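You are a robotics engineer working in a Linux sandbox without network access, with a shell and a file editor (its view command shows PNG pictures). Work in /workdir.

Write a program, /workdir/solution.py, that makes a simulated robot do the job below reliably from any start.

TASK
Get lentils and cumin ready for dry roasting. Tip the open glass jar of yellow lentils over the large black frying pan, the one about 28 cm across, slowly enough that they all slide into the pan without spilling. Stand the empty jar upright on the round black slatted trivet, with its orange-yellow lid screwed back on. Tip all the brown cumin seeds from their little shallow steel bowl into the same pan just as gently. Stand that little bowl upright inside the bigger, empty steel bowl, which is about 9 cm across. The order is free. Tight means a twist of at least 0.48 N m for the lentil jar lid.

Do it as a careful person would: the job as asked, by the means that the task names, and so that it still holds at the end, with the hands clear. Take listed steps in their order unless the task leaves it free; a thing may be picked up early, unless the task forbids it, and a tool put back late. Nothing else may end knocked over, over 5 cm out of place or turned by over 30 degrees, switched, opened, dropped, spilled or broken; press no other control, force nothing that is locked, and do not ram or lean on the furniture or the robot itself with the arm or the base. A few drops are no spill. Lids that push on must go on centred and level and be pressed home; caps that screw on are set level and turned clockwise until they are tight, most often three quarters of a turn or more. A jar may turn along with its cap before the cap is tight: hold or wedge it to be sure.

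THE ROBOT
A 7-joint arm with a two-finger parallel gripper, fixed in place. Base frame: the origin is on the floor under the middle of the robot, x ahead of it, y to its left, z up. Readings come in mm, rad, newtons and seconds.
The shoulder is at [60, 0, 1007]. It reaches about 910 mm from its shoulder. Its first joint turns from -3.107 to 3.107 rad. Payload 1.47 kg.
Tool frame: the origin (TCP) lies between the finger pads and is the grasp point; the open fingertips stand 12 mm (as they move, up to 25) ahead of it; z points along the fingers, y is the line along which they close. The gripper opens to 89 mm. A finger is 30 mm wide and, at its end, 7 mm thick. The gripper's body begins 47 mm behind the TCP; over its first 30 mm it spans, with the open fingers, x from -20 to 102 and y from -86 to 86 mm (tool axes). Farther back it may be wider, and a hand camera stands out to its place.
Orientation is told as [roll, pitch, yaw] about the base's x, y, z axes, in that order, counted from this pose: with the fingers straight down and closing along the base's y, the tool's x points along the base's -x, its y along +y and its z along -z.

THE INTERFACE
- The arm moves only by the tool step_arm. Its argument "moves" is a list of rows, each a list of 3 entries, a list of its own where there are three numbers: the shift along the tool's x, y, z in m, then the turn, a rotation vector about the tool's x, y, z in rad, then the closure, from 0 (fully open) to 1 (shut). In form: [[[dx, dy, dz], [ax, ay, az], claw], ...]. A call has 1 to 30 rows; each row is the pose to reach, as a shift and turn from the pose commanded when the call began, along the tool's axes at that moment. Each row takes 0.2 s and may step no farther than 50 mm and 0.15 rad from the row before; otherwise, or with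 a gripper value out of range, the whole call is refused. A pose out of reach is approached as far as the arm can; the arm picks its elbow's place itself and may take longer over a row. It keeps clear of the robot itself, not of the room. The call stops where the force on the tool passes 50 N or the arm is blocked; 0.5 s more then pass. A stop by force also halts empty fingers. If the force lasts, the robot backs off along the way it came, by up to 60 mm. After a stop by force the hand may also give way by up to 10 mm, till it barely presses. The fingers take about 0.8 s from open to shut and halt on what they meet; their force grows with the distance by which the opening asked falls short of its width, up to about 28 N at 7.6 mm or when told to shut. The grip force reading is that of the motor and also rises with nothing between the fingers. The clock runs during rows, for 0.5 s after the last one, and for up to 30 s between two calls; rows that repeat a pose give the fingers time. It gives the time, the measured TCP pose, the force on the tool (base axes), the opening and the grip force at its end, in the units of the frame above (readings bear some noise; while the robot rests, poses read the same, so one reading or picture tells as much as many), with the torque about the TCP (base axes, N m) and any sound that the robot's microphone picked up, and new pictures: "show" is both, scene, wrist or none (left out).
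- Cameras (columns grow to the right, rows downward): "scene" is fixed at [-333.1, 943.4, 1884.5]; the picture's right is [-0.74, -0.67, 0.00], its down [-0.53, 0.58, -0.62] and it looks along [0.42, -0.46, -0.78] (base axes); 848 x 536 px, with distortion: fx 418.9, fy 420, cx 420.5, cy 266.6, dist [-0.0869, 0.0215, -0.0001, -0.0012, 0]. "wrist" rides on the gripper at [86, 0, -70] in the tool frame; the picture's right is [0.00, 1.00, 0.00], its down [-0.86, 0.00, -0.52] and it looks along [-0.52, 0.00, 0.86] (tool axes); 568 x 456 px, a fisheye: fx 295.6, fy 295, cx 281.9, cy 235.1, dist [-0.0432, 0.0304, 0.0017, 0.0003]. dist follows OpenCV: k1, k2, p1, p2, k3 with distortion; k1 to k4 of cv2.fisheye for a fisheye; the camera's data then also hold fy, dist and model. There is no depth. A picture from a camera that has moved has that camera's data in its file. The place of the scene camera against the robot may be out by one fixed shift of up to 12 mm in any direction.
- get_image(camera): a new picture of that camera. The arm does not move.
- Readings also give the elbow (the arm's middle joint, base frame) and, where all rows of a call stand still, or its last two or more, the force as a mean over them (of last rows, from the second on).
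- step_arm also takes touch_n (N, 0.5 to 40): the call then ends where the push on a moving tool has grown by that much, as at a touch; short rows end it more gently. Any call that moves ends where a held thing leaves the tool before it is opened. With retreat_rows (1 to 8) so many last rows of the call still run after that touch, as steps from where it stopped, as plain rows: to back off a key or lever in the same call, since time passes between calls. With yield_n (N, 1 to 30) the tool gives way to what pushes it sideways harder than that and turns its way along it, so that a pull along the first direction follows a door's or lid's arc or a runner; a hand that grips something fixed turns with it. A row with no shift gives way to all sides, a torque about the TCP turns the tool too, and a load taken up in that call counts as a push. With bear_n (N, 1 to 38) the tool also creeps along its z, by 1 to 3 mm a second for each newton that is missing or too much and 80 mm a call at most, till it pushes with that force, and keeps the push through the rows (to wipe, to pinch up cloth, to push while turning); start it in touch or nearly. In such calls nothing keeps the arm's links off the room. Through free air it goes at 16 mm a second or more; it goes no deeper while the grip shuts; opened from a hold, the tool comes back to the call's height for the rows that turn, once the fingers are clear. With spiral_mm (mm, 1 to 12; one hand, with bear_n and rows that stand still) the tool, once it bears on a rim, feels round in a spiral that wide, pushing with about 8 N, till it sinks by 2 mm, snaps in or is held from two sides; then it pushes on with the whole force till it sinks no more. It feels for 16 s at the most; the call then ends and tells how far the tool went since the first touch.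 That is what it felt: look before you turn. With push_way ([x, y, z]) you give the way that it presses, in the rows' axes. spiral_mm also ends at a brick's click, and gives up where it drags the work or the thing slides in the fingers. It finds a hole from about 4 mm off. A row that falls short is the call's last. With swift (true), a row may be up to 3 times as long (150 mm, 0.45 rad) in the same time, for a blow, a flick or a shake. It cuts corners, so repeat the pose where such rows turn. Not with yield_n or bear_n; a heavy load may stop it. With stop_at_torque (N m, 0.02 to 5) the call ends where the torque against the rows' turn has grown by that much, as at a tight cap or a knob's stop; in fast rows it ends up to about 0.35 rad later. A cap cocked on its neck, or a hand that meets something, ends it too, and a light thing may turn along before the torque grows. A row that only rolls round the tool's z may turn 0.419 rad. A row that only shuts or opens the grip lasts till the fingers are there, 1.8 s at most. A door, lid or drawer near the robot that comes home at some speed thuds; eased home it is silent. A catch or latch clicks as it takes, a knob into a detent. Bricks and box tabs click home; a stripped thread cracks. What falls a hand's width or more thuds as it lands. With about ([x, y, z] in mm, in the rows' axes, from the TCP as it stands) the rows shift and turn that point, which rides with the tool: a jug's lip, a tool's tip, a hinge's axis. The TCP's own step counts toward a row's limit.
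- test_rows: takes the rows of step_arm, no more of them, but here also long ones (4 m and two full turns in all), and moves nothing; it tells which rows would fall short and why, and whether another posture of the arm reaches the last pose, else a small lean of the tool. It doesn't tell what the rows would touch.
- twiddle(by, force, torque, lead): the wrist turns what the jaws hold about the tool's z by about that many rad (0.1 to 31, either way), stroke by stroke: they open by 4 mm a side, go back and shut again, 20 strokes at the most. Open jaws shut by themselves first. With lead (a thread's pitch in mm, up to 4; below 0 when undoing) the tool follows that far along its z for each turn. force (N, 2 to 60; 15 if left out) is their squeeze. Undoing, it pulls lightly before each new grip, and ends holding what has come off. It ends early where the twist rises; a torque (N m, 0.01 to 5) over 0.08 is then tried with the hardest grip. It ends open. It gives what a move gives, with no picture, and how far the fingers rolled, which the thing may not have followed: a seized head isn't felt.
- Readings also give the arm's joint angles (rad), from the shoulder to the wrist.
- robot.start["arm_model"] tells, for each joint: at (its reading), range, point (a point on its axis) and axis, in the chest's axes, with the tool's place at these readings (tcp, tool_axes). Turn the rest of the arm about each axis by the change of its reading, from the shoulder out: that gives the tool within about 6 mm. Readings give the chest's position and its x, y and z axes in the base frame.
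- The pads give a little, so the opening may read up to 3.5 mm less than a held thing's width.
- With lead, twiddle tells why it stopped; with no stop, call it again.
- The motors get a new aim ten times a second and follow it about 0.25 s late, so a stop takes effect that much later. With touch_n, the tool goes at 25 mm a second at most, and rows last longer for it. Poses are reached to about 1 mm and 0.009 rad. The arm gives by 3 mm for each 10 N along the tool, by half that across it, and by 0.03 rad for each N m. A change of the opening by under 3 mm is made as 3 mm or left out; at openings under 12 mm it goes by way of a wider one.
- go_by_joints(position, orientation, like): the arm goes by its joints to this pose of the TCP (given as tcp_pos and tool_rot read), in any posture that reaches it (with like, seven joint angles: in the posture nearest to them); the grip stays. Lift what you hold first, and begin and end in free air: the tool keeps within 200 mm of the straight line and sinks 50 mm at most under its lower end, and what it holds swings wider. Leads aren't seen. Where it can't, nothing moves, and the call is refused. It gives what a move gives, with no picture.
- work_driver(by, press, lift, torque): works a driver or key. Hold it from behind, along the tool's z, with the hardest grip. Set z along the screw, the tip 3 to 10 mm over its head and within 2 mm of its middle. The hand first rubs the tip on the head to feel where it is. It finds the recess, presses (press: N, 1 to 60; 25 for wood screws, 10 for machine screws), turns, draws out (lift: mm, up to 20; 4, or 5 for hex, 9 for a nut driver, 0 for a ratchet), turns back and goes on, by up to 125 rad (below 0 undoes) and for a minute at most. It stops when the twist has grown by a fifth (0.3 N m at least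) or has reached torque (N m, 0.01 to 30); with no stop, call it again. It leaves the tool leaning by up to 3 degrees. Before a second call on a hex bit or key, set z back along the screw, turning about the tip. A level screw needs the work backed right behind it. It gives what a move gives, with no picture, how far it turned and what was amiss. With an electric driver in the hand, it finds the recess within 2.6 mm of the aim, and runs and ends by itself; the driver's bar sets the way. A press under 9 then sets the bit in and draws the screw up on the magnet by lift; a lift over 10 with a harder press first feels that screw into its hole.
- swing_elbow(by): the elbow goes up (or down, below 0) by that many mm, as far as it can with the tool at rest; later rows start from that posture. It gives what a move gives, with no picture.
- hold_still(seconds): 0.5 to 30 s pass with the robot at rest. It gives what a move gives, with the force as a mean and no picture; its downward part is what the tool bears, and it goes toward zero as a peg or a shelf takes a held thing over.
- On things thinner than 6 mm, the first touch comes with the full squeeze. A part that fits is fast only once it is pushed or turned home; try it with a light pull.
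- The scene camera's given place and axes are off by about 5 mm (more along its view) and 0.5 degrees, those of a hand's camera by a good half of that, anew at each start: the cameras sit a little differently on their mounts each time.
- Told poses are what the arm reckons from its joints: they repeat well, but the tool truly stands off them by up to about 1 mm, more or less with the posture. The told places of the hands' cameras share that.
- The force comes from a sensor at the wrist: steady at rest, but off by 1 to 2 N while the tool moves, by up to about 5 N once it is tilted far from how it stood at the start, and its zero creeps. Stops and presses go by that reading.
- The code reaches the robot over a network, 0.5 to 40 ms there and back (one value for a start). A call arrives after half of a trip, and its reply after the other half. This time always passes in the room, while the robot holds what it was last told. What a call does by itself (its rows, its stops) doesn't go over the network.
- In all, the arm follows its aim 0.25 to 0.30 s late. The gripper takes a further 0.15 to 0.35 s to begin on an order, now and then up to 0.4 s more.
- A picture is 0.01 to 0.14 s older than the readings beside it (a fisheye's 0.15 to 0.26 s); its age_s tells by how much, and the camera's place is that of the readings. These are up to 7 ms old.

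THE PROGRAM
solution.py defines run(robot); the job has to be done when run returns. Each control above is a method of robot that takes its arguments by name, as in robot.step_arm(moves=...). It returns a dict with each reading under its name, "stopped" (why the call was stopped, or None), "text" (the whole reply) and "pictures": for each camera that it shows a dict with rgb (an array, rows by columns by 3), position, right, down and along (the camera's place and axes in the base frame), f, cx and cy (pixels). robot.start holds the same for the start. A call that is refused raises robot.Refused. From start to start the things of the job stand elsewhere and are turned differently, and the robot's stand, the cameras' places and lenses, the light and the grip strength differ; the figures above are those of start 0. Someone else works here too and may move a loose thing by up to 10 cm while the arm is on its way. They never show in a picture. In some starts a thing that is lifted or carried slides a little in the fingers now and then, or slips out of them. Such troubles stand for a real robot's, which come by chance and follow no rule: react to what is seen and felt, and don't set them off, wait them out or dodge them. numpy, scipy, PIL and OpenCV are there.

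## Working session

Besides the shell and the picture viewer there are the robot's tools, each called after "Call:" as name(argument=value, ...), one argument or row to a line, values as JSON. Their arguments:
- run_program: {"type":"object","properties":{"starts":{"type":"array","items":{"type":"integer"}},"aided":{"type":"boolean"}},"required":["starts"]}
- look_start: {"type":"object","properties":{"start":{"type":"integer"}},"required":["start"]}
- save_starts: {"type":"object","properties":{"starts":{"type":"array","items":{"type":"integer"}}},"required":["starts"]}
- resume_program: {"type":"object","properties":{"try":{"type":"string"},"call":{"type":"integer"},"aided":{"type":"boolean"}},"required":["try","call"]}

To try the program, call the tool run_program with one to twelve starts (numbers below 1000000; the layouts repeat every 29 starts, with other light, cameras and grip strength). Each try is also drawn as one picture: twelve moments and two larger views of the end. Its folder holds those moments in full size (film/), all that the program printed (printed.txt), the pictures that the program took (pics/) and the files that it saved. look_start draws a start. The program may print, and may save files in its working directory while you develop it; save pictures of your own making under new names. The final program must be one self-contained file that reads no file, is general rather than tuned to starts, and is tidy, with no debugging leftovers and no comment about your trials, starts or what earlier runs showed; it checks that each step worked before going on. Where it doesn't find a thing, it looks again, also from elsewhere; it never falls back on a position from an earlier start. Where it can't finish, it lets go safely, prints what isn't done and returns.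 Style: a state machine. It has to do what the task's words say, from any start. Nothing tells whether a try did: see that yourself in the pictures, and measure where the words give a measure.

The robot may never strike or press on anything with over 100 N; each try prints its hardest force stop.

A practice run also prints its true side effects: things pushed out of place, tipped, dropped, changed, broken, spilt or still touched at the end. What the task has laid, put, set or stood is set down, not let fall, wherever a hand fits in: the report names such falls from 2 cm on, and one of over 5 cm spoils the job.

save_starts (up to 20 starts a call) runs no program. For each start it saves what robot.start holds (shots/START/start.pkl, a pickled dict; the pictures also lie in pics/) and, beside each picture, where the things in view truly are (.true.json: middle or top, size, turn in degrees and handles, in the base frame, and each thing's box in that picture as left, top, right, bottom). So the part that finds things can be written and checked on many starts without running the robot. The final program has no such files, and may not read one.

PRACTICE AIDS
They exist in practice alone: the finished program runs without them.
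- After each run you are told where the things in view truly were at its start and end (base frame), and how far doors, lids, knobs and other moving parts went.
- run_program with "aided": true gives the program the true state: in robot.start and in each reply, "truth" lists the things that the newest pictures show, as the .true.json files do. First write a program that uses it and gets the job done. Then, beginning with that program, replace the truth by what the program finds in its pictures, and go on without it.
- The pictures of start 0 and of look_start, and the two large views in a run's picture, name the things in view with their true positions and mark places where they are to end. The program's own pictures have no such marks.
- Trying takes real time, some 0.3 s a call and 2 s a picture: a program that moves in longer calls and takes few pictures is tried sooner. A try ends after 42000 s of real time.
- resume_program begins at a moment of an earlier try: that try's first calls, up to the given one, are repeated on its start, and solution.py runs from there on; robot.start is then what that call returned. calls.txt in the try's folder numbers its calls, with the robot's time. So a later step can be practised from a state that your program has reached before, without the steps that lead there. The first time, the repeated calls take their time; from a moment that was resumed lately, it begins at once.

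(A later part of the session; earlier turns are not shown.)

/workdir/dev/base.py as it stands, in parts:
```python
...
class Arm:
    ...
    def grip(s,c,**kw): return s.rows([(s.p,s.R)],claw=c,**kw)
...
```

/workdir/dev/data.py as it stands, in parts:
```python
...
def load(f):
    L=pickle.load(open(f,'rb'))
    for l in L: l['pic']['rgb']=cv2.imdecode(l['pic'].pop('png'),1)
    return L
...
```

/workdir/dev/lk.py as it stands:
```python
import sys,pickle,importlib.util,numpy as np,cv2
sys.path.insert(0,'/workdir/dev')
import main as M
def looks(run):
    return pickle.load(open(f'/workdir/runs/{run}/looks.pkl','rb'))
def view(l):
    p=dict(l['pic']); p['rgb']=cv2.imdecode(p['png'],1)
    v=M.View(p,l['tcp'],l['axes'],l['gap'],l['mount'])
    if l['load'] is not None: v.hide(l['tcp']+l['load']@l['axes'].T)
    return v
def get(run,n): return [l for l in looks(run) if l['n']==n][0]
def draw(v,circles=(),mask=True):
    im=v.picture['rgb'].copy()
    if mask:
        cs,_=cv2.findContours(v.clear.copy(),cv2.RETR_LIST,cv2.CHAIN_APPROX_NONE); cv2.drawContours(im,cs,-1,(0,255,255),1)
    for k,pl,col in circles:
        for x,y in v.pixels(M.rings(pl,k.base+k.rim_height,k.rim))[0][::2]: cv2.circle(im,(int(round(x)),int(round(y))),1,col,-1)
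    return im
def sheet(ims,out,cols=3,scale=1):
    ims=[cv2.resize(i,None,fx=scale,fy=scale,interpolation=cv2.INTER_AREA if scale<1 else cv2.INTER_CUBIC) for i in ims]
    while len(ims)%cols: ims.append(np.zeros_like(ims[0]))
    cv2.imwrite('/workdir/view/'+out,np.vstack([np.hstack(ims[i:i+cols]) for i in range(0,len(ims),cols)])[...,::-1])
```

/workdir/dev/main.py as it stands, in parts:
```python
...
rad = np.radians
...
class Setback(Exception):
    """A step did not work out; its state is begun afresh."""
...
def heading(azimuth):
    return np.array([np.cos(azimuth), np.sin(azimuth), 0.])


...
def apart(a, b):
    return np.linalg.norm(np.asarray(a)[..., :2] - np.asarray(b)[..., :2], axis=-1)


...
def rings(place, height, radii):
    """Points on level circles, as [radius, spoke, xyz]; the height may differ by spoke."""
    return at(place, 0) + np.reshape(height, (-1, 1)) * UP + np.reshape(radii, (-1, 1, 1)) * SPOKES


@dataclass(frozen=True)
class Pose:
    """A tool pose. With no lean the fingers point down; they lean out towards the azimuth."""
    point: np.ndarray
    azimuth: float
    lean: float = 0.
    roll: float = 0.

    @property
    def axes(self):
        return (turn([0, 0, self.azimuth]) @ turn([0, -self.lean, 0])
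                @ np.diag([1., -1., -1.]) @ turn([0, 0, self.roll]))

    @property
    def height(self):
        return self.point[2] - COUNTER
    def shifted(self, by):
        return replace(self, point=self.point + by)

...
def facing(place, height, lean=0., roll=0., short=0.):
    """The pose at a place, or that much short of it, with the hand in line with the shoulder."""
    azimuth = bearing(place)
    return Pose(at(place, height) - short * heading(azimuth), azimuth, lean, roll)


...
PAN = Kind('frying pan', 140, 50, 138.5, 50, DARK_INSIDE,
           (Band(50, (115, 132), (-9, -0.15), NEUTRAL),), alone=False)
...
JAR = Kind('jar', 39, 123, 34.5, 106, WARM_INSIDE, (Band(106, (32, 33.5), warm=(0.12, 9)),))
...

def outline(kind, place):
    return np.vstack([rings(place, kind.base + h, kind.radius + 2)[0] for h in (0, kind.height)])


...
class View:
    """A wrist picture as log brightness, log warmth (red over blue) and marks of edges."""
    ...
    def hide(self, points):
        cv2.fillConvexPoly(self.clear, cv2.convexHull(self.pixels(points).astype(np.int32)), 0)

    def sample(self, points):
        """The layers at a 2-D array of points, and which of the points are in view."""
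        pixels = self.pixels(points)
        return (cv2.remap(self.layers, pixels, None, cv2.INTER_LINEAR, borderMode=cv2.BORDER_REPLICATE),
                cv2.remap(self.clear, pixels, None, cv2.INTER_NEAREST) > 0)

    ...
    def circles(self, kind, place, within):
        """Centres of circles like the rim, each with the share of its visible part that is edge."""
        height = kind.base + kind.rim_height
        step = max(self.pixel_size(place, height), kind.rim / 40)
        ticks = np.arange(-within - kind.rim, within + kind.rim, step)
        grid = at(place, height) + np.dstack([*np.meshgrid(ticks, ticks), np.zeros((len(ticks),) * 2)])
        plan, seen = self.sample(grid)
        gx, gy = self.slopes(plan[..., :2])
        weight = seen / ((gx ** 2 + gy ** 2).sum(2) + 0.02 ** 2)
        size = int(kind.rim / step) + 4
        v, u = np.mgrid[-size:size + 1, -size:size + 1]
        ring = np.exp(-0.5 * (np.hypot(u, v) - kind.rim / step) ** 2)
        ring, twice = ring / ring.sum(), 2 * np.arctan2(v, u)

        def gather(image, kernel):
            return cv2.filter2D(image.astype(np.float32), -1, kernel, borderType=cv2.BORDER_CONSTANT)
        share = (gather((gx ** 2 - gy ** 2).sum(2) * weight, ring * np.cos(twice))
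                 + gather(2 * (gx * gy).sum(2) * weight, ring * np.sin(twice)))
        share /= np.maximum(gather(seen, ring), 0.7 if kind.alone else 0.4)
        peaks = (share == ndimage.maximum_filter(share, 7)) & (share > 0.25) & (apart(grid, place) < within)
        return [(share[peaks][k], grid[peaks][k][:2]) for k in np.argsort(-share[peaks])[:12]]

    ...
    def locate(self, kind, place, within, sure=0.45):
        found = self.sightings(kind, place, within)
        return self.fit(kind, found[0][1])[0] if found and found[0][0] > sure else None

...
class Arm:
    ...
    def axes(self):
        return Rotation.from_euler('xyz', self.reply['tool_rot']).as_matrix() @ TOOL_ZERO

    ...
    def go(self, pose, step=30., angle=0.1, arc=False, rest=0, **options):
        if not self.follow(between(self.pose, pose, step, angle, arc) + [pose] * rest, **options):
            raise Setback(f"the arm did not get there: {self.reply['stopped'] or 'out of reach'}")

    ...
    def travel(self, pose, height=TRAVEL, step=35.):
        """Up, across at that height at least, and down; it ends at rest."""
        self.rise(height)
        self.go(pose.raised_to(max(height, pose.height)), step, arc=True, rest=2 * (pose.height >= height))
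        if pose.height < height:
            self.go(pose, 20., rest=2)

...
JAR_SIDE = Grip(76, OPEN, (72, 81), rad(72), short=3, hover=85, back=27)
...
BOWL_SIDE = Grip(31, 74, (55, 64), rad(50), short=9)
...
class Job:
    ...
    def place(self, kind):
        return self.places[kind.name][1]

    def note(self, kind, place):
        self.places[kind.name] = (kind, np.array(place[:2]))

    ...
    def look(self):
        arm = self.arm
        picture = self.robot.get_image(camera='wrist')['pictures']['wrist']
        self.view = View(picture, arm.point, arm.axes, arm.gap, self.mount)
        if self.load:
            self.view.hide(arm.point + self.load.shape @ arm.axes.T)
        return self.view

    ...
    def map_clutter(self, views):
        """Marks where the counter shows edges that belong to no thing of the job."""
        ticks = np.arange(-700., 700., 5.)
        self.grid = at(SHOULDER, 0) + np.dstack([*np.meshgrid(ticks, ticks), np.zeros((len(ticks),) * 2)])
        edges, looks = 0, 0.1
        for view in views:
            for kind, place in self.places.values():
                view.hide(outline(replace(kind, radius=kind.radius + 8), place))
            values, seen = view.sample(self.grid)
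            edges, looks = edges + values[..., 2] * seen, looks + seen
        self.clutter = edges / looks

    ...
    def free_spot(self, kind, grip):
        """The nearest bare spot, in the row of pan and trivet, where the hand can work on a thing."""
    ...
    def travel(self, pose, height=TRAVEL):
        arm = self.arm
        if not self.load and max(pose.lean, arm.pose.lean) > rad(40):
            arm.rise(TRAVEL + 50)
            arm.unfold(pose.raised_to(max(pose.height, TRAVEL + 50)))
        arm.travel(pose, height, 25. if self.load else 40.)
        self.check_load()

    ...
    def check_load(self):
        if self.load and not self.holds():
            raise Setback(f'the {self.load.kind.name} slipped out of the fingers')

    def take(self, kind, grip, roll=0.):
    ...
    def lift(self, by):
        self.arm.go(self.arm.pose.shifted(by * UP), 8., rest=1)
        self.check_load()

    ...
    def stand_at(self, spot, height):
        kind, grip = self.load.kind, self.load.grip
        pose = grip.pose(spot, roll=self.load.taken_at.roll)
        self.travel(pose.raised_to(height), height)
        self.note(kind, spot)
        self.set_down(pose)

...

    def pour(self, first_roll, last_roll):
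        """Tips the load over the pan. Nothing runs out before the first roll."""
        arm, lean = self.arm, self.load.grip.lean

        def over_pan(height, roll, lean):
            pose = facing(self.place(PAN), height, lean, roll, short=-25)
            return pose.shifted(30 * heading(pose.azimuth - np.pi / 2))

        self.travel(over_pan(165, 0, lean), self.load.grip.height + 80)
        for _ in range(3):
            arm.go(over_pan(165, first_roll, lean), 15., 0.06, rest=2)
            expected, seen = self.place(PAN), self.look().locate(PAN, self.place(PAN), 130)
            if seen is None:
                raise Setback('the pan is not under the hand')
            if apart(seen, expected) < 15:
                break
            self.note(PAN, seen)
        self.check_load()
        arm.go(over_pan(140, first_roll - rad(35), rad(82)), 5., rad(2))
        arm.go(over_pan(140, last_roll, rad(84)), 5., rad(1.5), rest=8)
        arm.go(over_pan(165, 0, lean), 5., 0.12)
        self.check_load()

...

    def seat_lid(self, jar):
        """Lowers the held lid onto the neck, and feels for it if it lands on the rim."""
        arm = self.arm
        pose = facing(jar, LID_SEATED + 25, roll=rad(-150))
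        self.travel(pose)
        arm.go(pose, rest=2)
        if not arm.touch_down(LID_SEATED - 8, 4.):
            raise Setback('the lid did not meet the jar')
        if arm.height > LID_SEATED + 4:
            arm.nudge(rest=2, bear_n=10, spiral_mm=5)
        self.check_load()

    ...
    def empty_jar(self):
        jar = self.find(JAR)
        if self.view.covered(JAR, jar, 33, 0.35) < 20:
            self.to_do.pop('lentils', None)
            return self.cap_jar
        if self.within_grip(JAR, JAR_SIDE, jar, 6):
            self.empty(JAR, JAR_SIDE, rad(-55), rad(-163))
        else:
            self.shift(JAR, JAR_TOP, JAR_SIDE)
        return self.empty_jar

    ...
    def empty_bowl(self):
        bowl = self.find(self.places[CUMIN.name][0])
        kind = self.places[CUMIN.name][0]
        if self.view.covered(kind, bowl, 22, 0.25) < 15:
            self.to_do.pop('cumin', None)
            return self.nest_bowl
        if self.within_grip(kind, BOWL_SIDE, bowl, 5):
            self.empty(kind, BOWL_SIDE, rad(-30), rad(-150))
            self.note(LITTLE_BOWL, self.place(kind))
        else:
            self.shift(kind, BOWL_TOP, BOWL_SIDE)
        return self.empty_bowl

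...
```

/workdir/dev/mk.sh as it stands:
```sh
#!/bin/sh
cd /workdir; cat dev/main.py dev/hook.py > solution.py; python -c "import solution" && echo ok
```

View /workdir/view/a.png

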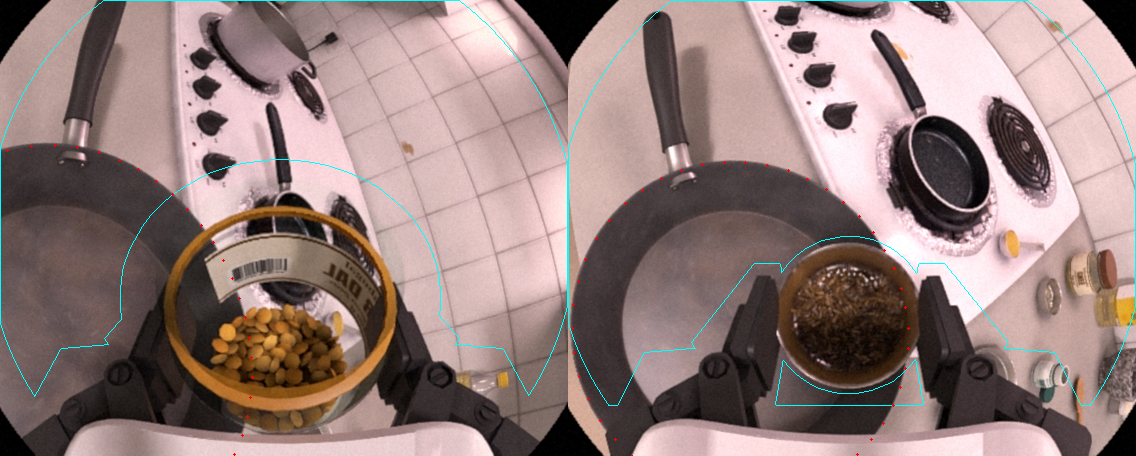

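```bash
cd /workdir; grep -n "pour\|short\|roll" dev/e[4-9].py | head -30; cat > dev/t7.py <<'E'
import sys; sys.path.insert(0,'dev')
from lk import *
from main import *
l=get('023_start0',52); p=dict(l['pic']); p['rgb']=cv2.imdecode(p['png'],1)
A=l['axes']; camp=A.T@(p['position']-l['tcp']); ca={k:A.T@np.array(p[k]) for k in('right','down','along')}
pan=np.array([71.,636.])
g=JAR_SIDE.pose(np.array([518.,304]))
pts=np.vstack([rings([518,304],h,r)[0] for h,r in((0,41),(100,41),(123,36))])
shape=(pts-g.point)@g.axes
def vis(pose,d=(0,0)):
    q=dict(p); q['position']=pose.point+pose.axes@camp
    for k in ca: q[k]=pose.axes@ca[k]
    v=View(q,pose.point,pose.axes,76,np.zeros(3)); v.hide(pose.point+shape@pose.axes.T)
    return [v.sample(rings(pan+d,50,138.5))[1].mean().round(2) for d in np.array([(0,0),(100,0),(-100,0),(0,100),(0,-100)])]
for h in (165,220):
  for lean in (72,55):
    for roll in (0,-55,-70):
      for short,aside in((-25,30),(0,30),(40,30),(40,0),(90,30)):
        pose=facing(pan,h,rad(lean),rad(roll),short); pose=pose.shifted(aside*heading(pose.azimuth-np.pi/2))
        print(h,lean,roll,short,aside,*vis(pose))
E
python dev/t7.py
```

```text
165 72 0 -25 30 0.06 0.12 0.23 0.18 0.0
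165 72 0 0 30 0.09 0.16 0.25 0.25 0.0
165 72 0 40 30 0.12 0.21 0.32 0.42 0.0
165 72 0 40 0 0.05 0.3 0.29 0.5 0.0
165 72 0 90 30 0.22 0.3 0.43 0.58 0.08
165 72 -55 -25 30 0.19 0.15 0.2 0.35 0.1
165 72 -55 0 30 0.21 0.19 0.22 0.53 0.12
165 72 -55 40 30 0.26 0.2 0.25 0.56 0.15
165 72 -55 40 0 0.27 0.09 0.25 0.5 0.14
165 72 -55 90 30 0.45 0.26 0.39 0.58 0.2
165 72 -70 -25 30 0.19 0.16 0.28 0.32 0.12
165 72 -70 0 30 0.21 0.19 0.24 0.44 0.15
165 72 -70 40 30 0.25 0.28 0.31 0.6 0.17
165 72 -70 40 0 0.27 0.17 0.26 0.53 0.15
165 72 -70 90 30 0.4 0.32 0.36 0.6 0.2
165 55 0 -25 30 0.12 0.21 0.31 0.53 0.0
165 55 0 0 30 0.19 0.26 0.38 0.59 0.0
165 55 0 40 30 0.39 0.4 0.46 0.66 0.08
165 55 0 40 0 0.55 0.43 0.42 0.66 0.0
165 55 0 90 30 0.57 0.56 0.56 0.72 0.16
165 55 -55 -25 30 0.23 0.2 0.21 0.56 0.12
165 55 -55 0 30 0.27 0.21 0.23 0.59 0.14
165 55 -55 40 30 0.4 0.28 0.32 0.64 0.18
165 55 -55 40 0 0.47 0.04 0.31 0.57 0.17
165 55 -55 90 30 0.58 0.36 0.36 0.66 0.25
165 55 -70 -25 30 0.23 0.2 0.22 0.6 0.15
165 55 -70 0 30 0.25 0.27 0.29 0.61 0.15
165 55 -70 40 30 0.33 0.31 0.3 0.62 0.19
165 55 -70 40 0 0.41 0.2 0.29 0.56 0.17
165 55 -70 90 30 0.6 0.39 0.34 0.64 0.23
220 72 0 -25 30 0.0 0.0 0.19 0.03 0.0
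220 72 0 0 30 0.0 0.08 0.23 0.04 0.0
220 72 0 40 30 0.0 0.11 0.24 0.06 0.0
220 72 0 40 0 0.0 0.17 0.17 0.0 0.0
220 72 0 90 30 0.03 0.18 0.28 0.16 0.0
220 72 -55 -25 30 0.2 0.19 0.28 0.36 0.12
220 72 -55 0 30 0.22 0.21 0.26 0.52 0.15
220 72 -55 40 30 0.26 0.23 0.29 0.55 0.17
220 72 -55 40 0 0.26 0.14 0.27 0.49 0.16
220 72 -55 90 30 0.43 0.26 0.43 0.58 0.2
220 72 -70 -25 30 0.21 0.18 0.36 0.34 0.16
220 72 -70 0 30 0.23 0.21 0.42 0.44 0.19
220 72 -70 40 30 0.27 0.29 0.5 0.62 0.21
220 72 -70 40 0 0.27 0.25 0.32 0.56 0.18
220 72 -70 90 30 0.41 0.34 0.51 0.65 0.22
220 55 0 -25 30 0.0 0.14 0.25 0.34 0.0
220 55 0 0 30 0.05 0.17 0.28 0.45 0.0
220 55 0 40 30 0.11 0.28 0.35 0.55 0.0
220 55 0 40 0 0.0 0.32 0.32 0.52 0.0
220 55 0 90 30 0.41 0.44 0.48 0.62 0.02
220 55 -55 -25 30 0.25 0.22 0.26 0.56 0.18
220 55 -55 0 30 0.28 0.22 0.29 0.59 0.17
220 55 -55 40 30 0.47 0.27 0.44 0.61 0.2
220 55 -55 40 0 0.46 0.12 0.38 0.55 0.19
220 55 -55 90 30 0.57 0.34 0.52 0.64 0.27
220 55 -70 -25 30 0.24 0.23 0.46 0.64 0.2
220 55 -70 0 30 0.28 0.34 0.44 0.64 0.19
220 55 -70 40 30 0.4 0.34 0.41 0.65 0.2
220 55 -70 40 0 0.45 0.25 0.42 0.58 0.2
220 55 -70 90 30 0.62 0.4 0.43 0.65 0.26
```

```bash
cd /workdir; python - <<'E'
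p='dev/main.py'; s=open(p).read()
a=s.index("    def pour(self"); b=s.index("    def seat_lid")
s=s[:a]+'''    def pour(self, tipping):
        """Tips the load over the pan, once the pan is seen to be under it."""
        arm, lean = self.arm, self.load.grip.lean

        def over_pan(height, lean, roll, short):
            pose = facing(self.place(PAN), height, lean, roll, short)
            return pose.shifted(tipping.aside * heading(pose.azimuth - np.pi / 2))

        self.travel(over_pan(165, lean, 0, 70), self.load.grip.height + 80)
        for _ in range(3):
            arm.go(over_pan(165, min(lean, rad(60)), tipping.safe, 70), 15., 0.06, rest=2)
            expected, seen = self.place(PAN), self.look().locate(PAN, self.place(PAN), 130)
            if seen is None:
                break
            if apart(seen, expected) < 15:
                self.check_load()
                arm.go(over_pan(150, rad(80), tipping.safe, tipping.short), 10., 0.06)
                arm.go(over_pan(140, rad(82), tipping.safe - rad(35), tipping.short), 5., rad(2))
                arm.go(over_pan(140, rad(84), tipping.last, tipping.short), 5., rad(1.5), rest=8)
                arm.go(over_pan(165, lean, 0, tipping.short), 5., 0.12)
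                return self.check_load()
            self.note(PAN, seen)
        raise Setback('the pan is not under the hand')

    def empty(self, kind, side_grip, tipping):
        self.take(kind, side_grip)
        self.lift(30)
        self.pour(tipping)
        self.stand_at(self.free_spot(kind, side_grip), side_grip.height + 80)

'''+s[b:]
s=s.replace("self.empty(JAR, JAR_SIDE, rad(-55), rad(-163))","self.empty(JAR, JAR_SIDE, JAR_TIPPING)")
s=s.replace("self.empty(kind, BOWL_SIDE, rad(-30), rad(-150))","self.empty(kind, BOWL_SIDE, BOWL_TIPPING)")
s=s.replace('''@dataclass
class Load:''','''@dataclass(frozen=True)
class Tipping:
    """How a vessel is rolled over the pan, and where the TCP stands from the pan's middle."""
    safe: float                 # up to this roll nothing runs out
    last: float
    short: float
    aside: float


JAR_TIPPING = Tipping(rad(-55), rad(-163), -15, 30)
BOWL_TIPPING = Tipping(rad(-30), rad(-150), 5, 5)


@dataclass
class Load:''')
s=s.replace('''    return np.vstack([rings(place, kind.base + h, kind.radius + 2)[0] for h in (0, kind.height)])
''','''    levels = ((0, kind.radius), (0.8 * kind.height, kind.radius), (kind.height, kind.rim))
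    return np.vstack([rings(place, kind.base + height, radius + margin)[0] for height, radius in levels])
''').replace("def outline(kind, place):","def outline(kind, place, margin=2.):")
s=s.replace("view.hide(outline(replace(kind, radius=kind.radius + 8), place))","view.hide(outline(kind, place, 10))")
s=s.replace("0.7 if kind.alone else 0.4)","0.7 if kind.alone else 0.35)")
open(p,'w').write(s)
E
dev/mk.sh
cat > dev/tr.sh <<'E'
#!/bin/sh
# tr.sh run from to
sed -n "${2:-1},${3:-9999}p" /workdir/runs/$1/trace.txt | sed -E 's/travel\/travel/tr/; s/inspect\/look_down_on/i/; s/STOP:stopped in row [0-9]+: the force on the tool changed by as much as was ask\S*/TOUCH/; s/\/nudge//; s/, /,/g' | cut -c1-${W:-220}
E
chmod +x dev/tr.sh
```

```text
ok
```

Call:
run_program(
  starts=[0],
  aided=true,
)

```text
start 0: the program ran to its end; ended at 432 s after 247 calls; force stops 0; side effects: none; picture: runs/024_start0/film.png
truly, at the start (base frame, mm): lentil jar middle [518.0, 304.0, 976.0], turned 55.0 degrees; frying pan middle [8.0, 699.0, 958.0], turned 135.0 degrees; trivet middle [660.0, 101.0, 924.0], turned 138.0 degrees; cumin bowl middle [337.0, 468.0, 926.0], turned -135.0 degrees; steel serving bowl middle [191.0, 390.0, 935.0], turned 42.0 degrees; lentil jar lid middle [332.0, 332.0, 922.0], turned -45.0 degrees
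truly, at the end (base frame, mm): lentil jar middle [659.0, 100.0, 994.0], turned -41.0 degrees; frying pan middle [8.0, 699.0, 958.0], turned 135.0 degrees; trivet middle [660.0, 101.0, 924.0], turned 138.0 degrees; cumin bowl middle [187.0, 391.0, 930.0], turned -117.0 degrees; steel serving bowl middle [194.0, 389.0, 935.0], turned 42.0 degrees; dried chilli middle [359.0, 597.0, 922.0], turned -31.0 degrees
truly, parts that move: top right drawer unit pan drawer slides from 0 (shut) to 475 (open) mm: 0 at the start, 0 to 0 on the way, 0 at the end; front right knob turns from 0 (shut) to 180 (open) degrees: 0 at the start, 0 to 0 on the way, 0 at the end; front right coil turns from 0 (shut) to 100 (open) degrees: -0 at the start, -0 to -0 on the way, -0 at the end; back right knob turns from 0 (shut) to 180 (open) degrees: 0 at the start, 0 to 0 on the way, 0 at the end; back left knob turns from 0 (shut) to 180 (open) degrees: 0 at the start, 0 to 0 on the way, 0 at the end
tighten_lid: the lid took only 0.50 N m
The lid took 0.53 N m.
The job is done.
```

```bash
cd /workdir; dev/tr.sh 024_start0 48 185 | sed -E 's/ q\[[^]]*\]//' | cut -c1-170
```

```text
48 80s empty_jar/empty/pour/tr/rise [515.1,299.3,1070.9] F[-1.2,-0.4,-4.8] T-0.06 g76.4   | jar [518,301,1057] y54 t0
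49 87s empty_jar/empty/pour/tr/go [101.0,566.4,1078.9] F[-1.0,-0.5,-5.2] T-0.12 g76.4   | jar [101,570,1065] y109 t0
50 92s empty_jar/empty/pour/go [100.2,565.6,1079.9] F[-0.8,-0.4,-5.1] T-0.08 g76.4   | jar [111,569,1070] y120 t51
51 look empty_jar/empty/pour/look 
52 94s empty_jar/empty/pour/go [101.3,650.8,1065.6] F[-0.8,-0.5,-5.2] T-0.14 g76.4   | jar [112,657,1057] y116 t54
53 99s empty_jar/empty/pour/go [101.1,650.9,1054.0] F[-1.1,-0.6,-5.0] T-0.18 g76.4   | jar [114,658,1053] y108 t88
54 105s empty_jar/empty/pour/go [102.3,650.3,1055.4] F[-0.9,-0.2,-4.6] T-0.15 g76.4   | jar [112,659,1063] y87 t127
55 112s empty_jar/empty/pour/go [101.0,651.2,1055.5] F[-1.2,-0.5,-4.5] T-0.16 g76.4   | jar [105,660,1067] y73 t151
56 117s empty_jar/empty/pour/go [101.5,650.5,1080.6] F[-0.9,-0.8,-4.3] T-0.14 g76.4   | jar [102,654,1066] y109 t1
57 124s empty_jar/empty/stand_at/tr/go [497.3,302.5,1069.1] F[-1.2,-0.8,-4.0] T-0.04 g76.4   | jar [500,304,1055] y55 t0
58 125s empty_jar/empty/stand_at/set_down/go [497.7,303.8,1011.2] F[-1.2,-0.4,-4.0] T-0.08 g76.4   | jar [501,306,997] y55 t0
59 126s empty_jar/empty/stand_at/set_down/touch_down [497.6,303.9,1011.1] F[-1.3,-0.4,-3.9] T-0.08 g76.4   | 
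60 130s empty_jar/empty/stand_at/set_down/touch_down [497.4,303.7,991.2] F[-1.0,-0.4,-1.5] T-0.09 g76.4 TOUCH  | jar [500,305,977] y55 t0
61 131s empty_jar/empty/stand_at/set_down/touch_down [497.4,303.7,991.2] F[-0.9,-0.3,-1.3] T-0.09 g76.4   | 
62 132s empty_jar/empty/stand_at/set_down/let_go/set_gap [497.4,303.5,990.0] F[-1.0,-0.2,-0.8] T-0.07 g88.9   | 
63 135s empty_jar/empty/stand_at/set_down/let_go/go [475.5,288.2,1074.6] F[-1.6,-0.3,-1.2] T-0.12 g88.9   | 
64 136s empty_jar/empty/stand_at/set_down/let_go/set_gap [475.6,288.4,1074.7] F[-1.5,-0.3,-1.2] T-0.1 g88.9   | 
65 137s empty_jar/find/i/travel/rise [475.7,287.6,1140.1] F[-1.5,-0.1,-1.3] T-0.12 g88.9   | 
66 140s empty_jar/find/i/travel/unfold [453.0,272.7,1140.6] F[-0.4,-0.4,0.0] T0.02 g88.9   | 
67 140s empty_jar/find/i/tr/go [453.2,272.8,1089.5] F[-0.5,-0.6,-0.5] T0.02 g88.9   | 
68 142s empty_jar/find/i/tr/go [453.2,272.8,1089.5] F[-0.5,-0.5,-0.7] T0.02 g88.9   | 
69 look empty_jar/find/i/look 
70 142s cap_jar/find/i/tr/go [453.4,271.2,1090.5] F[-0.6,-0.4,-0.2] T0.01 g88.9   | 
71 144s cap_jar/find/i/tr/go [454.1,271.7,1089.6] F[-0.5,-0.4,-0.2] T0.0 g88.9   | 
72 look cap_jar/find/i/look 
73 145s cap_jar/find/i/tr/go [294.0,286.0,1089.8] F[-0.1,-0.4,0.2] T0.03 g88.9   | 
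74 147s cap_jar/find/i/tr/go [294.6,286.9,1090.0] F[-0.3,-0.4,-0.4] T0.02 g88.9   | 
75 look cap_jar/find/i/look 
76 148s cap_jar/take/tr/go [332.5,331.7,1090.2] F[0.0,-0.1,-0.3] T0.01 g88.9   | 
77 150s cap_jar/take/tr/go [330.9,332.1,1005.0] F[-0.1,-0.2,-0.1] T0.01 g88.9   | 
78 look cap_jar/take/look 
79 151s cap_jar/take/set_gap [330.9,332.0,1005.0] F[-0.1,-0.3,0.1] T0.01 g81.9   | 
80 155s cap_jar/take/go [332.3,330.9,935.5] F[-0.3,-0.5,-0.2] T0.0 g81.9   | 
81 157s cap_jar/take/set_gap [332.3,330.9,935.8] F[-0.3,-0.6,-0.0] T0.01 g68.4   | 
82 158s cap_jar/take [332.3,330.9,935.8] F[-0.3,-0.6,-0.1] T0.01 g68.4   | 
83 159s cap_jar/lift/go [332.6,330.7,966.2] F[-0.4,-0.3,-0.2] T0.01 g68.4   | lid [333,331,953] y-45 t1
84 161s cap_jar/find/i/tr/rise [332.1,330.3,1089.7] F[-0.2,-0.3,-0.5] T0.01 g68.4   | lid [333,331,1076] y-45 t0
85 163s cap_jar/find/i/tr/go [428.3,255.0,1089.2] F[-0.8,-0.6,-0.5] T0.01 g68.4   | lid [433,258,1077] y-61 t20
86 164s cap_jar/find/i/tr/go [428.3,254.9,1090.5] F[-0.7,-0.5,-0.5] T0.01 g68.4   | 
87 look cap_jar/find/i/look 
88 171s cap_jar/seat_lid/tr/go [501.1,304.3,1089.8] F[-0.3,-0.2,-0.4] T0.0 g68.4   | lid [500,304,1076] y89 t0
89 172s cap_jar/seat_lid/tr/go [499.9,304.0,1075.5] F[-0.3,-0.4,-0.5] T0.0 g68.4   | lid [499,304,1062] y89 t0
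90 173s cap_jar/seat_lid/go [500.6,305.2,1075.6] F[-0.4,-0.3,-0.1] T0.01 g68.4   | 
91 174s cap_jar/seat_lid/touch_down [500.5,305.2,1075.5] F[-0.4,-0.2,-0.2] T0.01 g68.4   | 
92 178s cap_jar/seat_lid/touch_down [500.6,305.0,1050.4] F[-0.9,-0.8,0.4] T0.01 g68.4 TOUCH  | lid [500,305,1037] y89 t0
93 179s cap_jar/seat_lid/touch_down [500.8,305.2,1050.5] F[-1.7,-1.5,2.3] T0.02 g68.4   | 
94 182s cap_jar/screw_lid [502.6,305.2,1049.8] F[1.5,-0.2,15.0] T0.06 g68.4   | jar [502,306,977] y42 t0; lid [502,306,1036] y29 t0
95 185s cap_jar/screw_lid [501.6,304.9,1049.2] F[-2.5,-1.3,14.1] T0.07 g68.4   | lid [502,306,1036] y-31 t0
96 188s cap_jar/screw_lid [501.6,306.6,1048.5] F[-1.3,1.1,13.2] T0.08 g68.4   | jar [503,307,976] y40 t0; lid [503,307,1035] y-91 t0
97 191s cap_jar/screw_lid [502.7,307.1,1047.7] F[1.4,2.8,14.8] T0.07 g68.4   | jar [503,306,977] y38 t0; lid [503,306,1034] y-151 t0
98 194s cap_jar/screw_lid [502.6,305.5,1047.3] F[-2.0,-0.5,15.6] T0.22 g68.4   | jar [502,305,976] y4 t0; lid [502,305,1034] y149 t0
99 195s cap_jar/screw_lid [502.5,305.3,1047.4] F[2.0,1.6,4.0] T0.03 g68.4   | 
100 197s cap_jar/let_go/set_gap [502.6,305.3,1047.3] F[-0.4,-0.2,0.0] T0.01 g81.6   | 
101 199s cap_jar/let_go/go [502.2,305.6,1114.5] F[-0.3,-0.3,-0.2] T0.01 g81.6   | 
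102 200s cap_jar/let_go/set_gap [502.2,305.5,1114.7] F[-0.3,-0.4,-0.1] T0.0 g88.4   | 
103 207s tighten_lid/find/i/tr/go [453.3,271.9,1090.7] F[-0.4,-0.4,-0.4] T0.0 g88.4   | 
104 208s tighten_lid/find/i/tr/go [454.9,271.7,1089.3] F[-0.4,-0.2,-0.4] T0.0 g88.4   | 
105 look tighten_lid/find/i/look 
106 212s tighten_lid/press_and_twist/tr/go [501.1,303.9,1090.1] F[-0.8,-0.6,0.0] T0.01 g88.4   | 
107 213s tighten_lid/press_and_twist/set_gap [501.0,303.9,1090.1] F[-0.8,-0.5,-0.1] T0.01 g17.9   | 
108 215s tighten_lid/press_and_twist/go [501.4,304.1,1085.0] F[-0.3,-0.3,-0.1] T0.02 g17.9   | 
109 216s tighten_lid/press_and_twist/touch_down [501.4,304.1,1084.9] F[-0.3,-0.3,-0.1] T0.02 g17.9   | 
110 219s tighten_lid/press_and_twist/touch_down [501.5,303.8,1066.9] F[-0.5,-0.5,0.4] T0.01 g17.9 TOUCH  | 
111 220s tighten_lid/press_and_twist/touch_down [501.5,303.8,1066.8] F[-0.7,-0.5,1.8] T0.01 g17.9   | 
112 221s tighten_lid/press_and_twist [501.5,303.8,1066.6] F[-2.1,-1.5,8.9] T0.01 g18.5   | 
113 222s tighten_lid/press_and_twist [501.4,303.6,1066.5] F[-1.8,-0.6,15.2] T0.01 g18.5   | 
114 223s tighten_lid/press_and_twist [501.4,303.7,1066.4] F[-2.5,-2.3,22.0] T0.03 g18.7   | 
115 224s tighten_lid/press_and_twist [501.0,303.6,1066.3] F[-3.5,-1.0,28.8] T0.01 g19.2   | 
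116 225s tighten_lid/press_and_twist [500.4,303.8,1066.0] F[-3.0,-1.4,33.5] T0.04 g19.5   | 
117 226s tighten_lid/press_and_twist [499.9,303.7,1065.8] F[-2.5,-0.9,40.3] T0.03 g20.3   | 
118 227s tighten_lid/press_and_twist [499.9,303.8,1065.7] F[-3.1,-1.6,44.2] T0.03 g20.8   | 
119 228s tighten_lid/press_and_twist [499.8,303.8,1066.1] F[-1.3,-0.5,43.9] T0.39 g20.8   | lid [502,305,1034] y146 t0
120 228s tighten_lid/press_and_twist [499.6,304.0,1066.0] F[-1.7,-1.1,45.4] T0.52 g21.3   | lid [502,305,1034] y142 t0
121 230s tighten_lid/press_and_twist [499.6,303.7,1065.1] F[-0.2,0.0,43.8] T0.26 g24.7   | jar [502,304,976] y1 t0; lid [502,304,1034] y139 t0
122 232s tighten_lid/press_and_twist [500.0,304.1,1063.7] F[1.5,0.6,42.0] T0.47 g30.7   | 
123 233s tighten_lid/press_and_twist [499.7,302.6,1045.2] F[4.6,1.3,19.8] T0.03 g56.7   | jar [502,303,977] y-3 t0; lid [502,303,1034] y135 t0
124 235s tighten_lid/press_and_twist [496.0,301.5,1067.2] F[-0.2,-0.2,0.5] T0.01 g36.9 STOP:stopped in row 6: the held thing left the tool; the commanded pose is   | 
125 236s recover/set_gap [496.0,301.5,1067.2] F[-0.2,-0.1,0.1] T0.01 g48.4   | 
126 237s recover/rise [495.9,301.1,1089.5] F[-0.4,-0.4,-0.1] T0.01 g48.4   | 
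127 239s recover/set_gap [495.9,301.1,1089.5] F[-0.4,-0.3,-0.1] T0.01 g88.4   | 
128 242s tighten_lid/find/i/tr/go [455.2,271.7,1090.7] F[-0.4,-0.1,-0.5] T0.0 g88.4   | 
129 243s tighten_lid/find/i/tr/go [454.8,271.7,1089.5] F[-0.6,-0.2,-0.1] T0.0 g88.4   | 
130 look tighten_lid/find/i/look 
131 247s tighten_lid/press_and_twist/tr/go [501.4,301.7,1089.8] F[-0.6,-0.3,-0.1] T0.0 g88.4   | 
132 248s tighten_lid/press_and_twist/set_gap [501.3,301.7,1089.8] F[-0.6,-0.3,-0.2] T0.01 g17.7   | 
133 250s tighten_lid/press_and_twist/go [501.4,301.5,1084.9] F[-0.3,-0.2,-0.1] T0.01 g17.7   | 
134 251s tighten_lid/press_and_twist/touch_down [501.4,301.5,1084.9] F[-0.3,-0.2,-0.1] T0.01 g17.7   | 
135 254s tighten_lid/press_and_twist/touch_down [501.6,301.6,1066.7] F[-0.4,-0.4,0.7] T0.01 g17.7 TOUCH  | 
136 255s tighten_lid/press_and_twist/touch_down [501.6,301.6,1066.6] F[-0.5,-0.4,2.0] T0.01 g17.7   | 
137 256s tighten_lid/press_and_twist [501.6,301.5,1066.4] F[-1.9,-1.1,8.9] T0.01 g17.7   | 
138 257s tighten_lid/press_and_twist [501.4,301.4,1066.3] F[-1.6,-0.4,15.8] T0.0 g17.9   | 
139 258s tighten_lid/press_and_twist [501.3,301.3,1066.2] F[-2.8,-2.1,22.8] T0.02 g17.9   | 
140 258s tighten_lid/press_and_twist [500.7,301.6,1066.0] F[-3.5,-2.1,29.4] T0.01 g18.7   | 
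141 260s tighten_lid/press_and_twist [500.3,301.6,1065.9] F[-3.2,-0.7,34.3] T-0.03 g19.2   | 
142 260s tighten_lid/press_and_twist [500.1,301.3,1066.0] F[-3.9,-2.3,40.9] T0.01 g19.5   | 
143 261s tighten_lid/press_and_twist [499.7,301.5,1065.8] F[-0.7,-0.4,42.3] T0.41 g20.3   | jar [502,303,976] y-5 t0; lid [502,303,1034] y133 t0
144 262s tighten_lid/press_and_twist [499.4,301.9,1065.7] F[-2.0,-1.0,45.1] T0.5 g20.3   | jar [502,303,976] y-8 t0; lid [502,303,1034] y130 t0
145 263s tighten_lid/press_and_twist [499.8,302.1,1065.6] F[-1.5,-0.8,44.7] T0.53 g20.3   | jar [503,303,976] y-10 t0; lid [503,303,1034] y128 t0
146 264s tighten_lid/press_and_twist [499.6,302.3,1065.5] F[-0.6,1.0,44.1] T0.54 g20.3   | jar [503,303,976] y-12 t0; lid [503,303,1034] y126 t0
147 265s tighten_lid/press_and_twist [499.9,302.6,1065.2] F[0.7,0.5,44.0] T0.53 g20.0   | 
148 266s tighten_lid/press_and_twist [500.3,303.3,1065.2] F[-0.3,0.5,44.0] T0.53 g20.3   | 
149 267s tighten_lid/press_and_twist [500.4,303.1,1065.0] F[1.2,2.5,45.0] T0.48 g20.3   | jar [504,303,976] y-15 t0; lid [504,303,1034] y122 t0
150 268s tighten_lid/press_and_twist [500.8,303.4,1064.8] F[0.5,0.0,44.0] T0.53 g20.3   | 
151 271s tighten_lid/press_and_twist [498.3,301.6,1075.2] F[-0.4,-0.6,0.2] T0.01 g20.8   | 
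152 272s stand_jar/find/i/tr/rise [498.3,301.5,1091.0] F[-0.3,-0.4,0.3] T0.01 g20.8   | 
153 275s stand_jar/find/i/tr/go [602.8,90.9,1090.1] F[-0.4,-0.3,-0.3] T0.03 g20.8   | 
154 276s stand_jar/find/i/tr/go [602.8,91.1,1090.2] F[-0.4,-0.2,-0.2] T0.04 g20.8   | 
155 look stand_jar/find/i/look 
156 278s stand_jar/find/i/tr/go [454.0,269.1,1089.4] F[-0.3,-0.3,-0.4] T0.01 g20.8   | 
157 279s stand_jar/find/i/tr/go [455.2,269.9,1089.4] F[-0.3,-0.3,-0.3] T0.02 g20.8   | 
158 look stand_jar/find/i/look 
159 280s stand_jar/take/tr/go [492.8,293.9,1090.6] F[-0.7,-0.4,-0.1] T0.0 g20.8   | 
160 282s stand_jar/take/tr/go [492.8,293.9,1087.1] F[-0.7,-0.1,-0.5] T-0.01 g20.8   | 
161 look stand_jar/take/look 
162 283s stand_jar/take/set_gap [492.8,293.9,1087.2] F[-0.7,-0.1,-0.5] T0.0 g88.9   | 
163 287s stand_jar/take/go [501.3,299.7,1011.2] F[-0.9,0.1,-0.2] T-0.01 g88.9   | 
164 289s stand_jar/take/set_gap [501.5,299.6,1011.6] F[-1.1,0.2,-0.2] T-0.01 g76.7   | 
165 290s stand_jar/take [501.5,299.7,1011.6] F[-1.2,0.2,-0.3] T-0.01 g76.7   | 
166 292s stand_jar/lift/go [501.8,300.2,1041.4] F[-0.3,-0.2,-3.7] T0.01 g76.7   | jar [504,302,1006] y-17 t1; lid [505,302,1064] y121 t1
167 293s stand_jar/find/i/tr/rise [501.2,299.6,1090.3] F[-0.8,0.0,-3.5] T-0.01 g76.7   | jar [504,301,1055] y-16 t1; lid [504,302,1113] y121 t1
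168 296s stand_jar/find/i/tr/go [573.6,85.5,1089.6] F[-0.7,0.2,-3.2] T-0.01 g76.7   | jar [577,86,1055] y-41 t0; lid [577,86,1112] y97 t0
169 297s stand_jar/find/i/tr/go [573.7,85.8,1089.9] F[-0.6,-0.2,-3.3] T0.0 g76.7   | 
170 look stand_jar/find/i/look 
171 299s stand_jar/tr/go [657.0,100.0,1089.9] F[-0.5,0.0,-3.1] T0.0 g76.7   | jar [660,100,1055] y-41 t1; lid [661,101,1112] y96 t1
172 300s stand_jar/set_down/go [655.9,99.3,1050.3] F[-1.0,-0.2,-3.0] T0.01 g76.7   | jar [659,100,1015] y-41 t0; lid [659,100,1073] y97 t0
173 301s stand_jar/set_down/touch_down [656.1,99.6,1050.2] F[-0.9,-0.1,-3.1] T0.0 g76.7   | 
174 304s stand_jar/set_down/touch_down [656.2,99.2,1029.8] F[-0.5,-0.5,-1.6] T0.01 g76.7 TOUCH  | jar [659,100,995] y-41 t0; lid [660,100,1052] y97 t0
175 306s stand_jar/set_down/touch_down [656.2,99.3,1029.8] F[-1.0,-0.3,-1.2] T0.02 g76.7   | 
176 307s stand_jar/set_down/let_go/set_gap [656.3,99.4,1028.7] F[-0.9,-0.2,-0.3] T0.01 g88.9   | 
177 309s stand_jar/set_down/let_go/go [646.2,97.6,1103.7] F[-0.6,0.0,-0.7] T0.01 g88.9   | 
178 310s stand_jar/set_down/let_go/set_gap [646.3,97.6,1103.5] F[-0.6,-0.1,-0.5] T0.0 g88.9   | 
179 311s stand_jar/i/tr/go [602.8,91.1,1107.9] F[-0.9,-0.2,-0.3] T0.01 g88.9   | 
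180 look stand_jar/i/look 
181 315s empty_bowl/find/i/tr/go [309.2,419.1,1089.9] F[-0.6,0.1,-0.3] T-0.01 g88.9   | 
182 316s empty_bowl/find/i/tr/go [308.2,417.3,1089.7] F[-0.4,-0.0,-0.5] T-0.01 g88.9   | 
183 look empty_bowl/find/i/look 
184 317s empty_bowl/empty/take/travel/rise [308.2,417.5,1140.0] F[-0.6,0.1,-1.0] T-0.02 g88.9   | 
185 319s empty_bowl/empty/take/travel/unfold [332.3,459.0,1140.3] F[-0.7,0.1,-0.7] T-0.07 g88.9   | 
```

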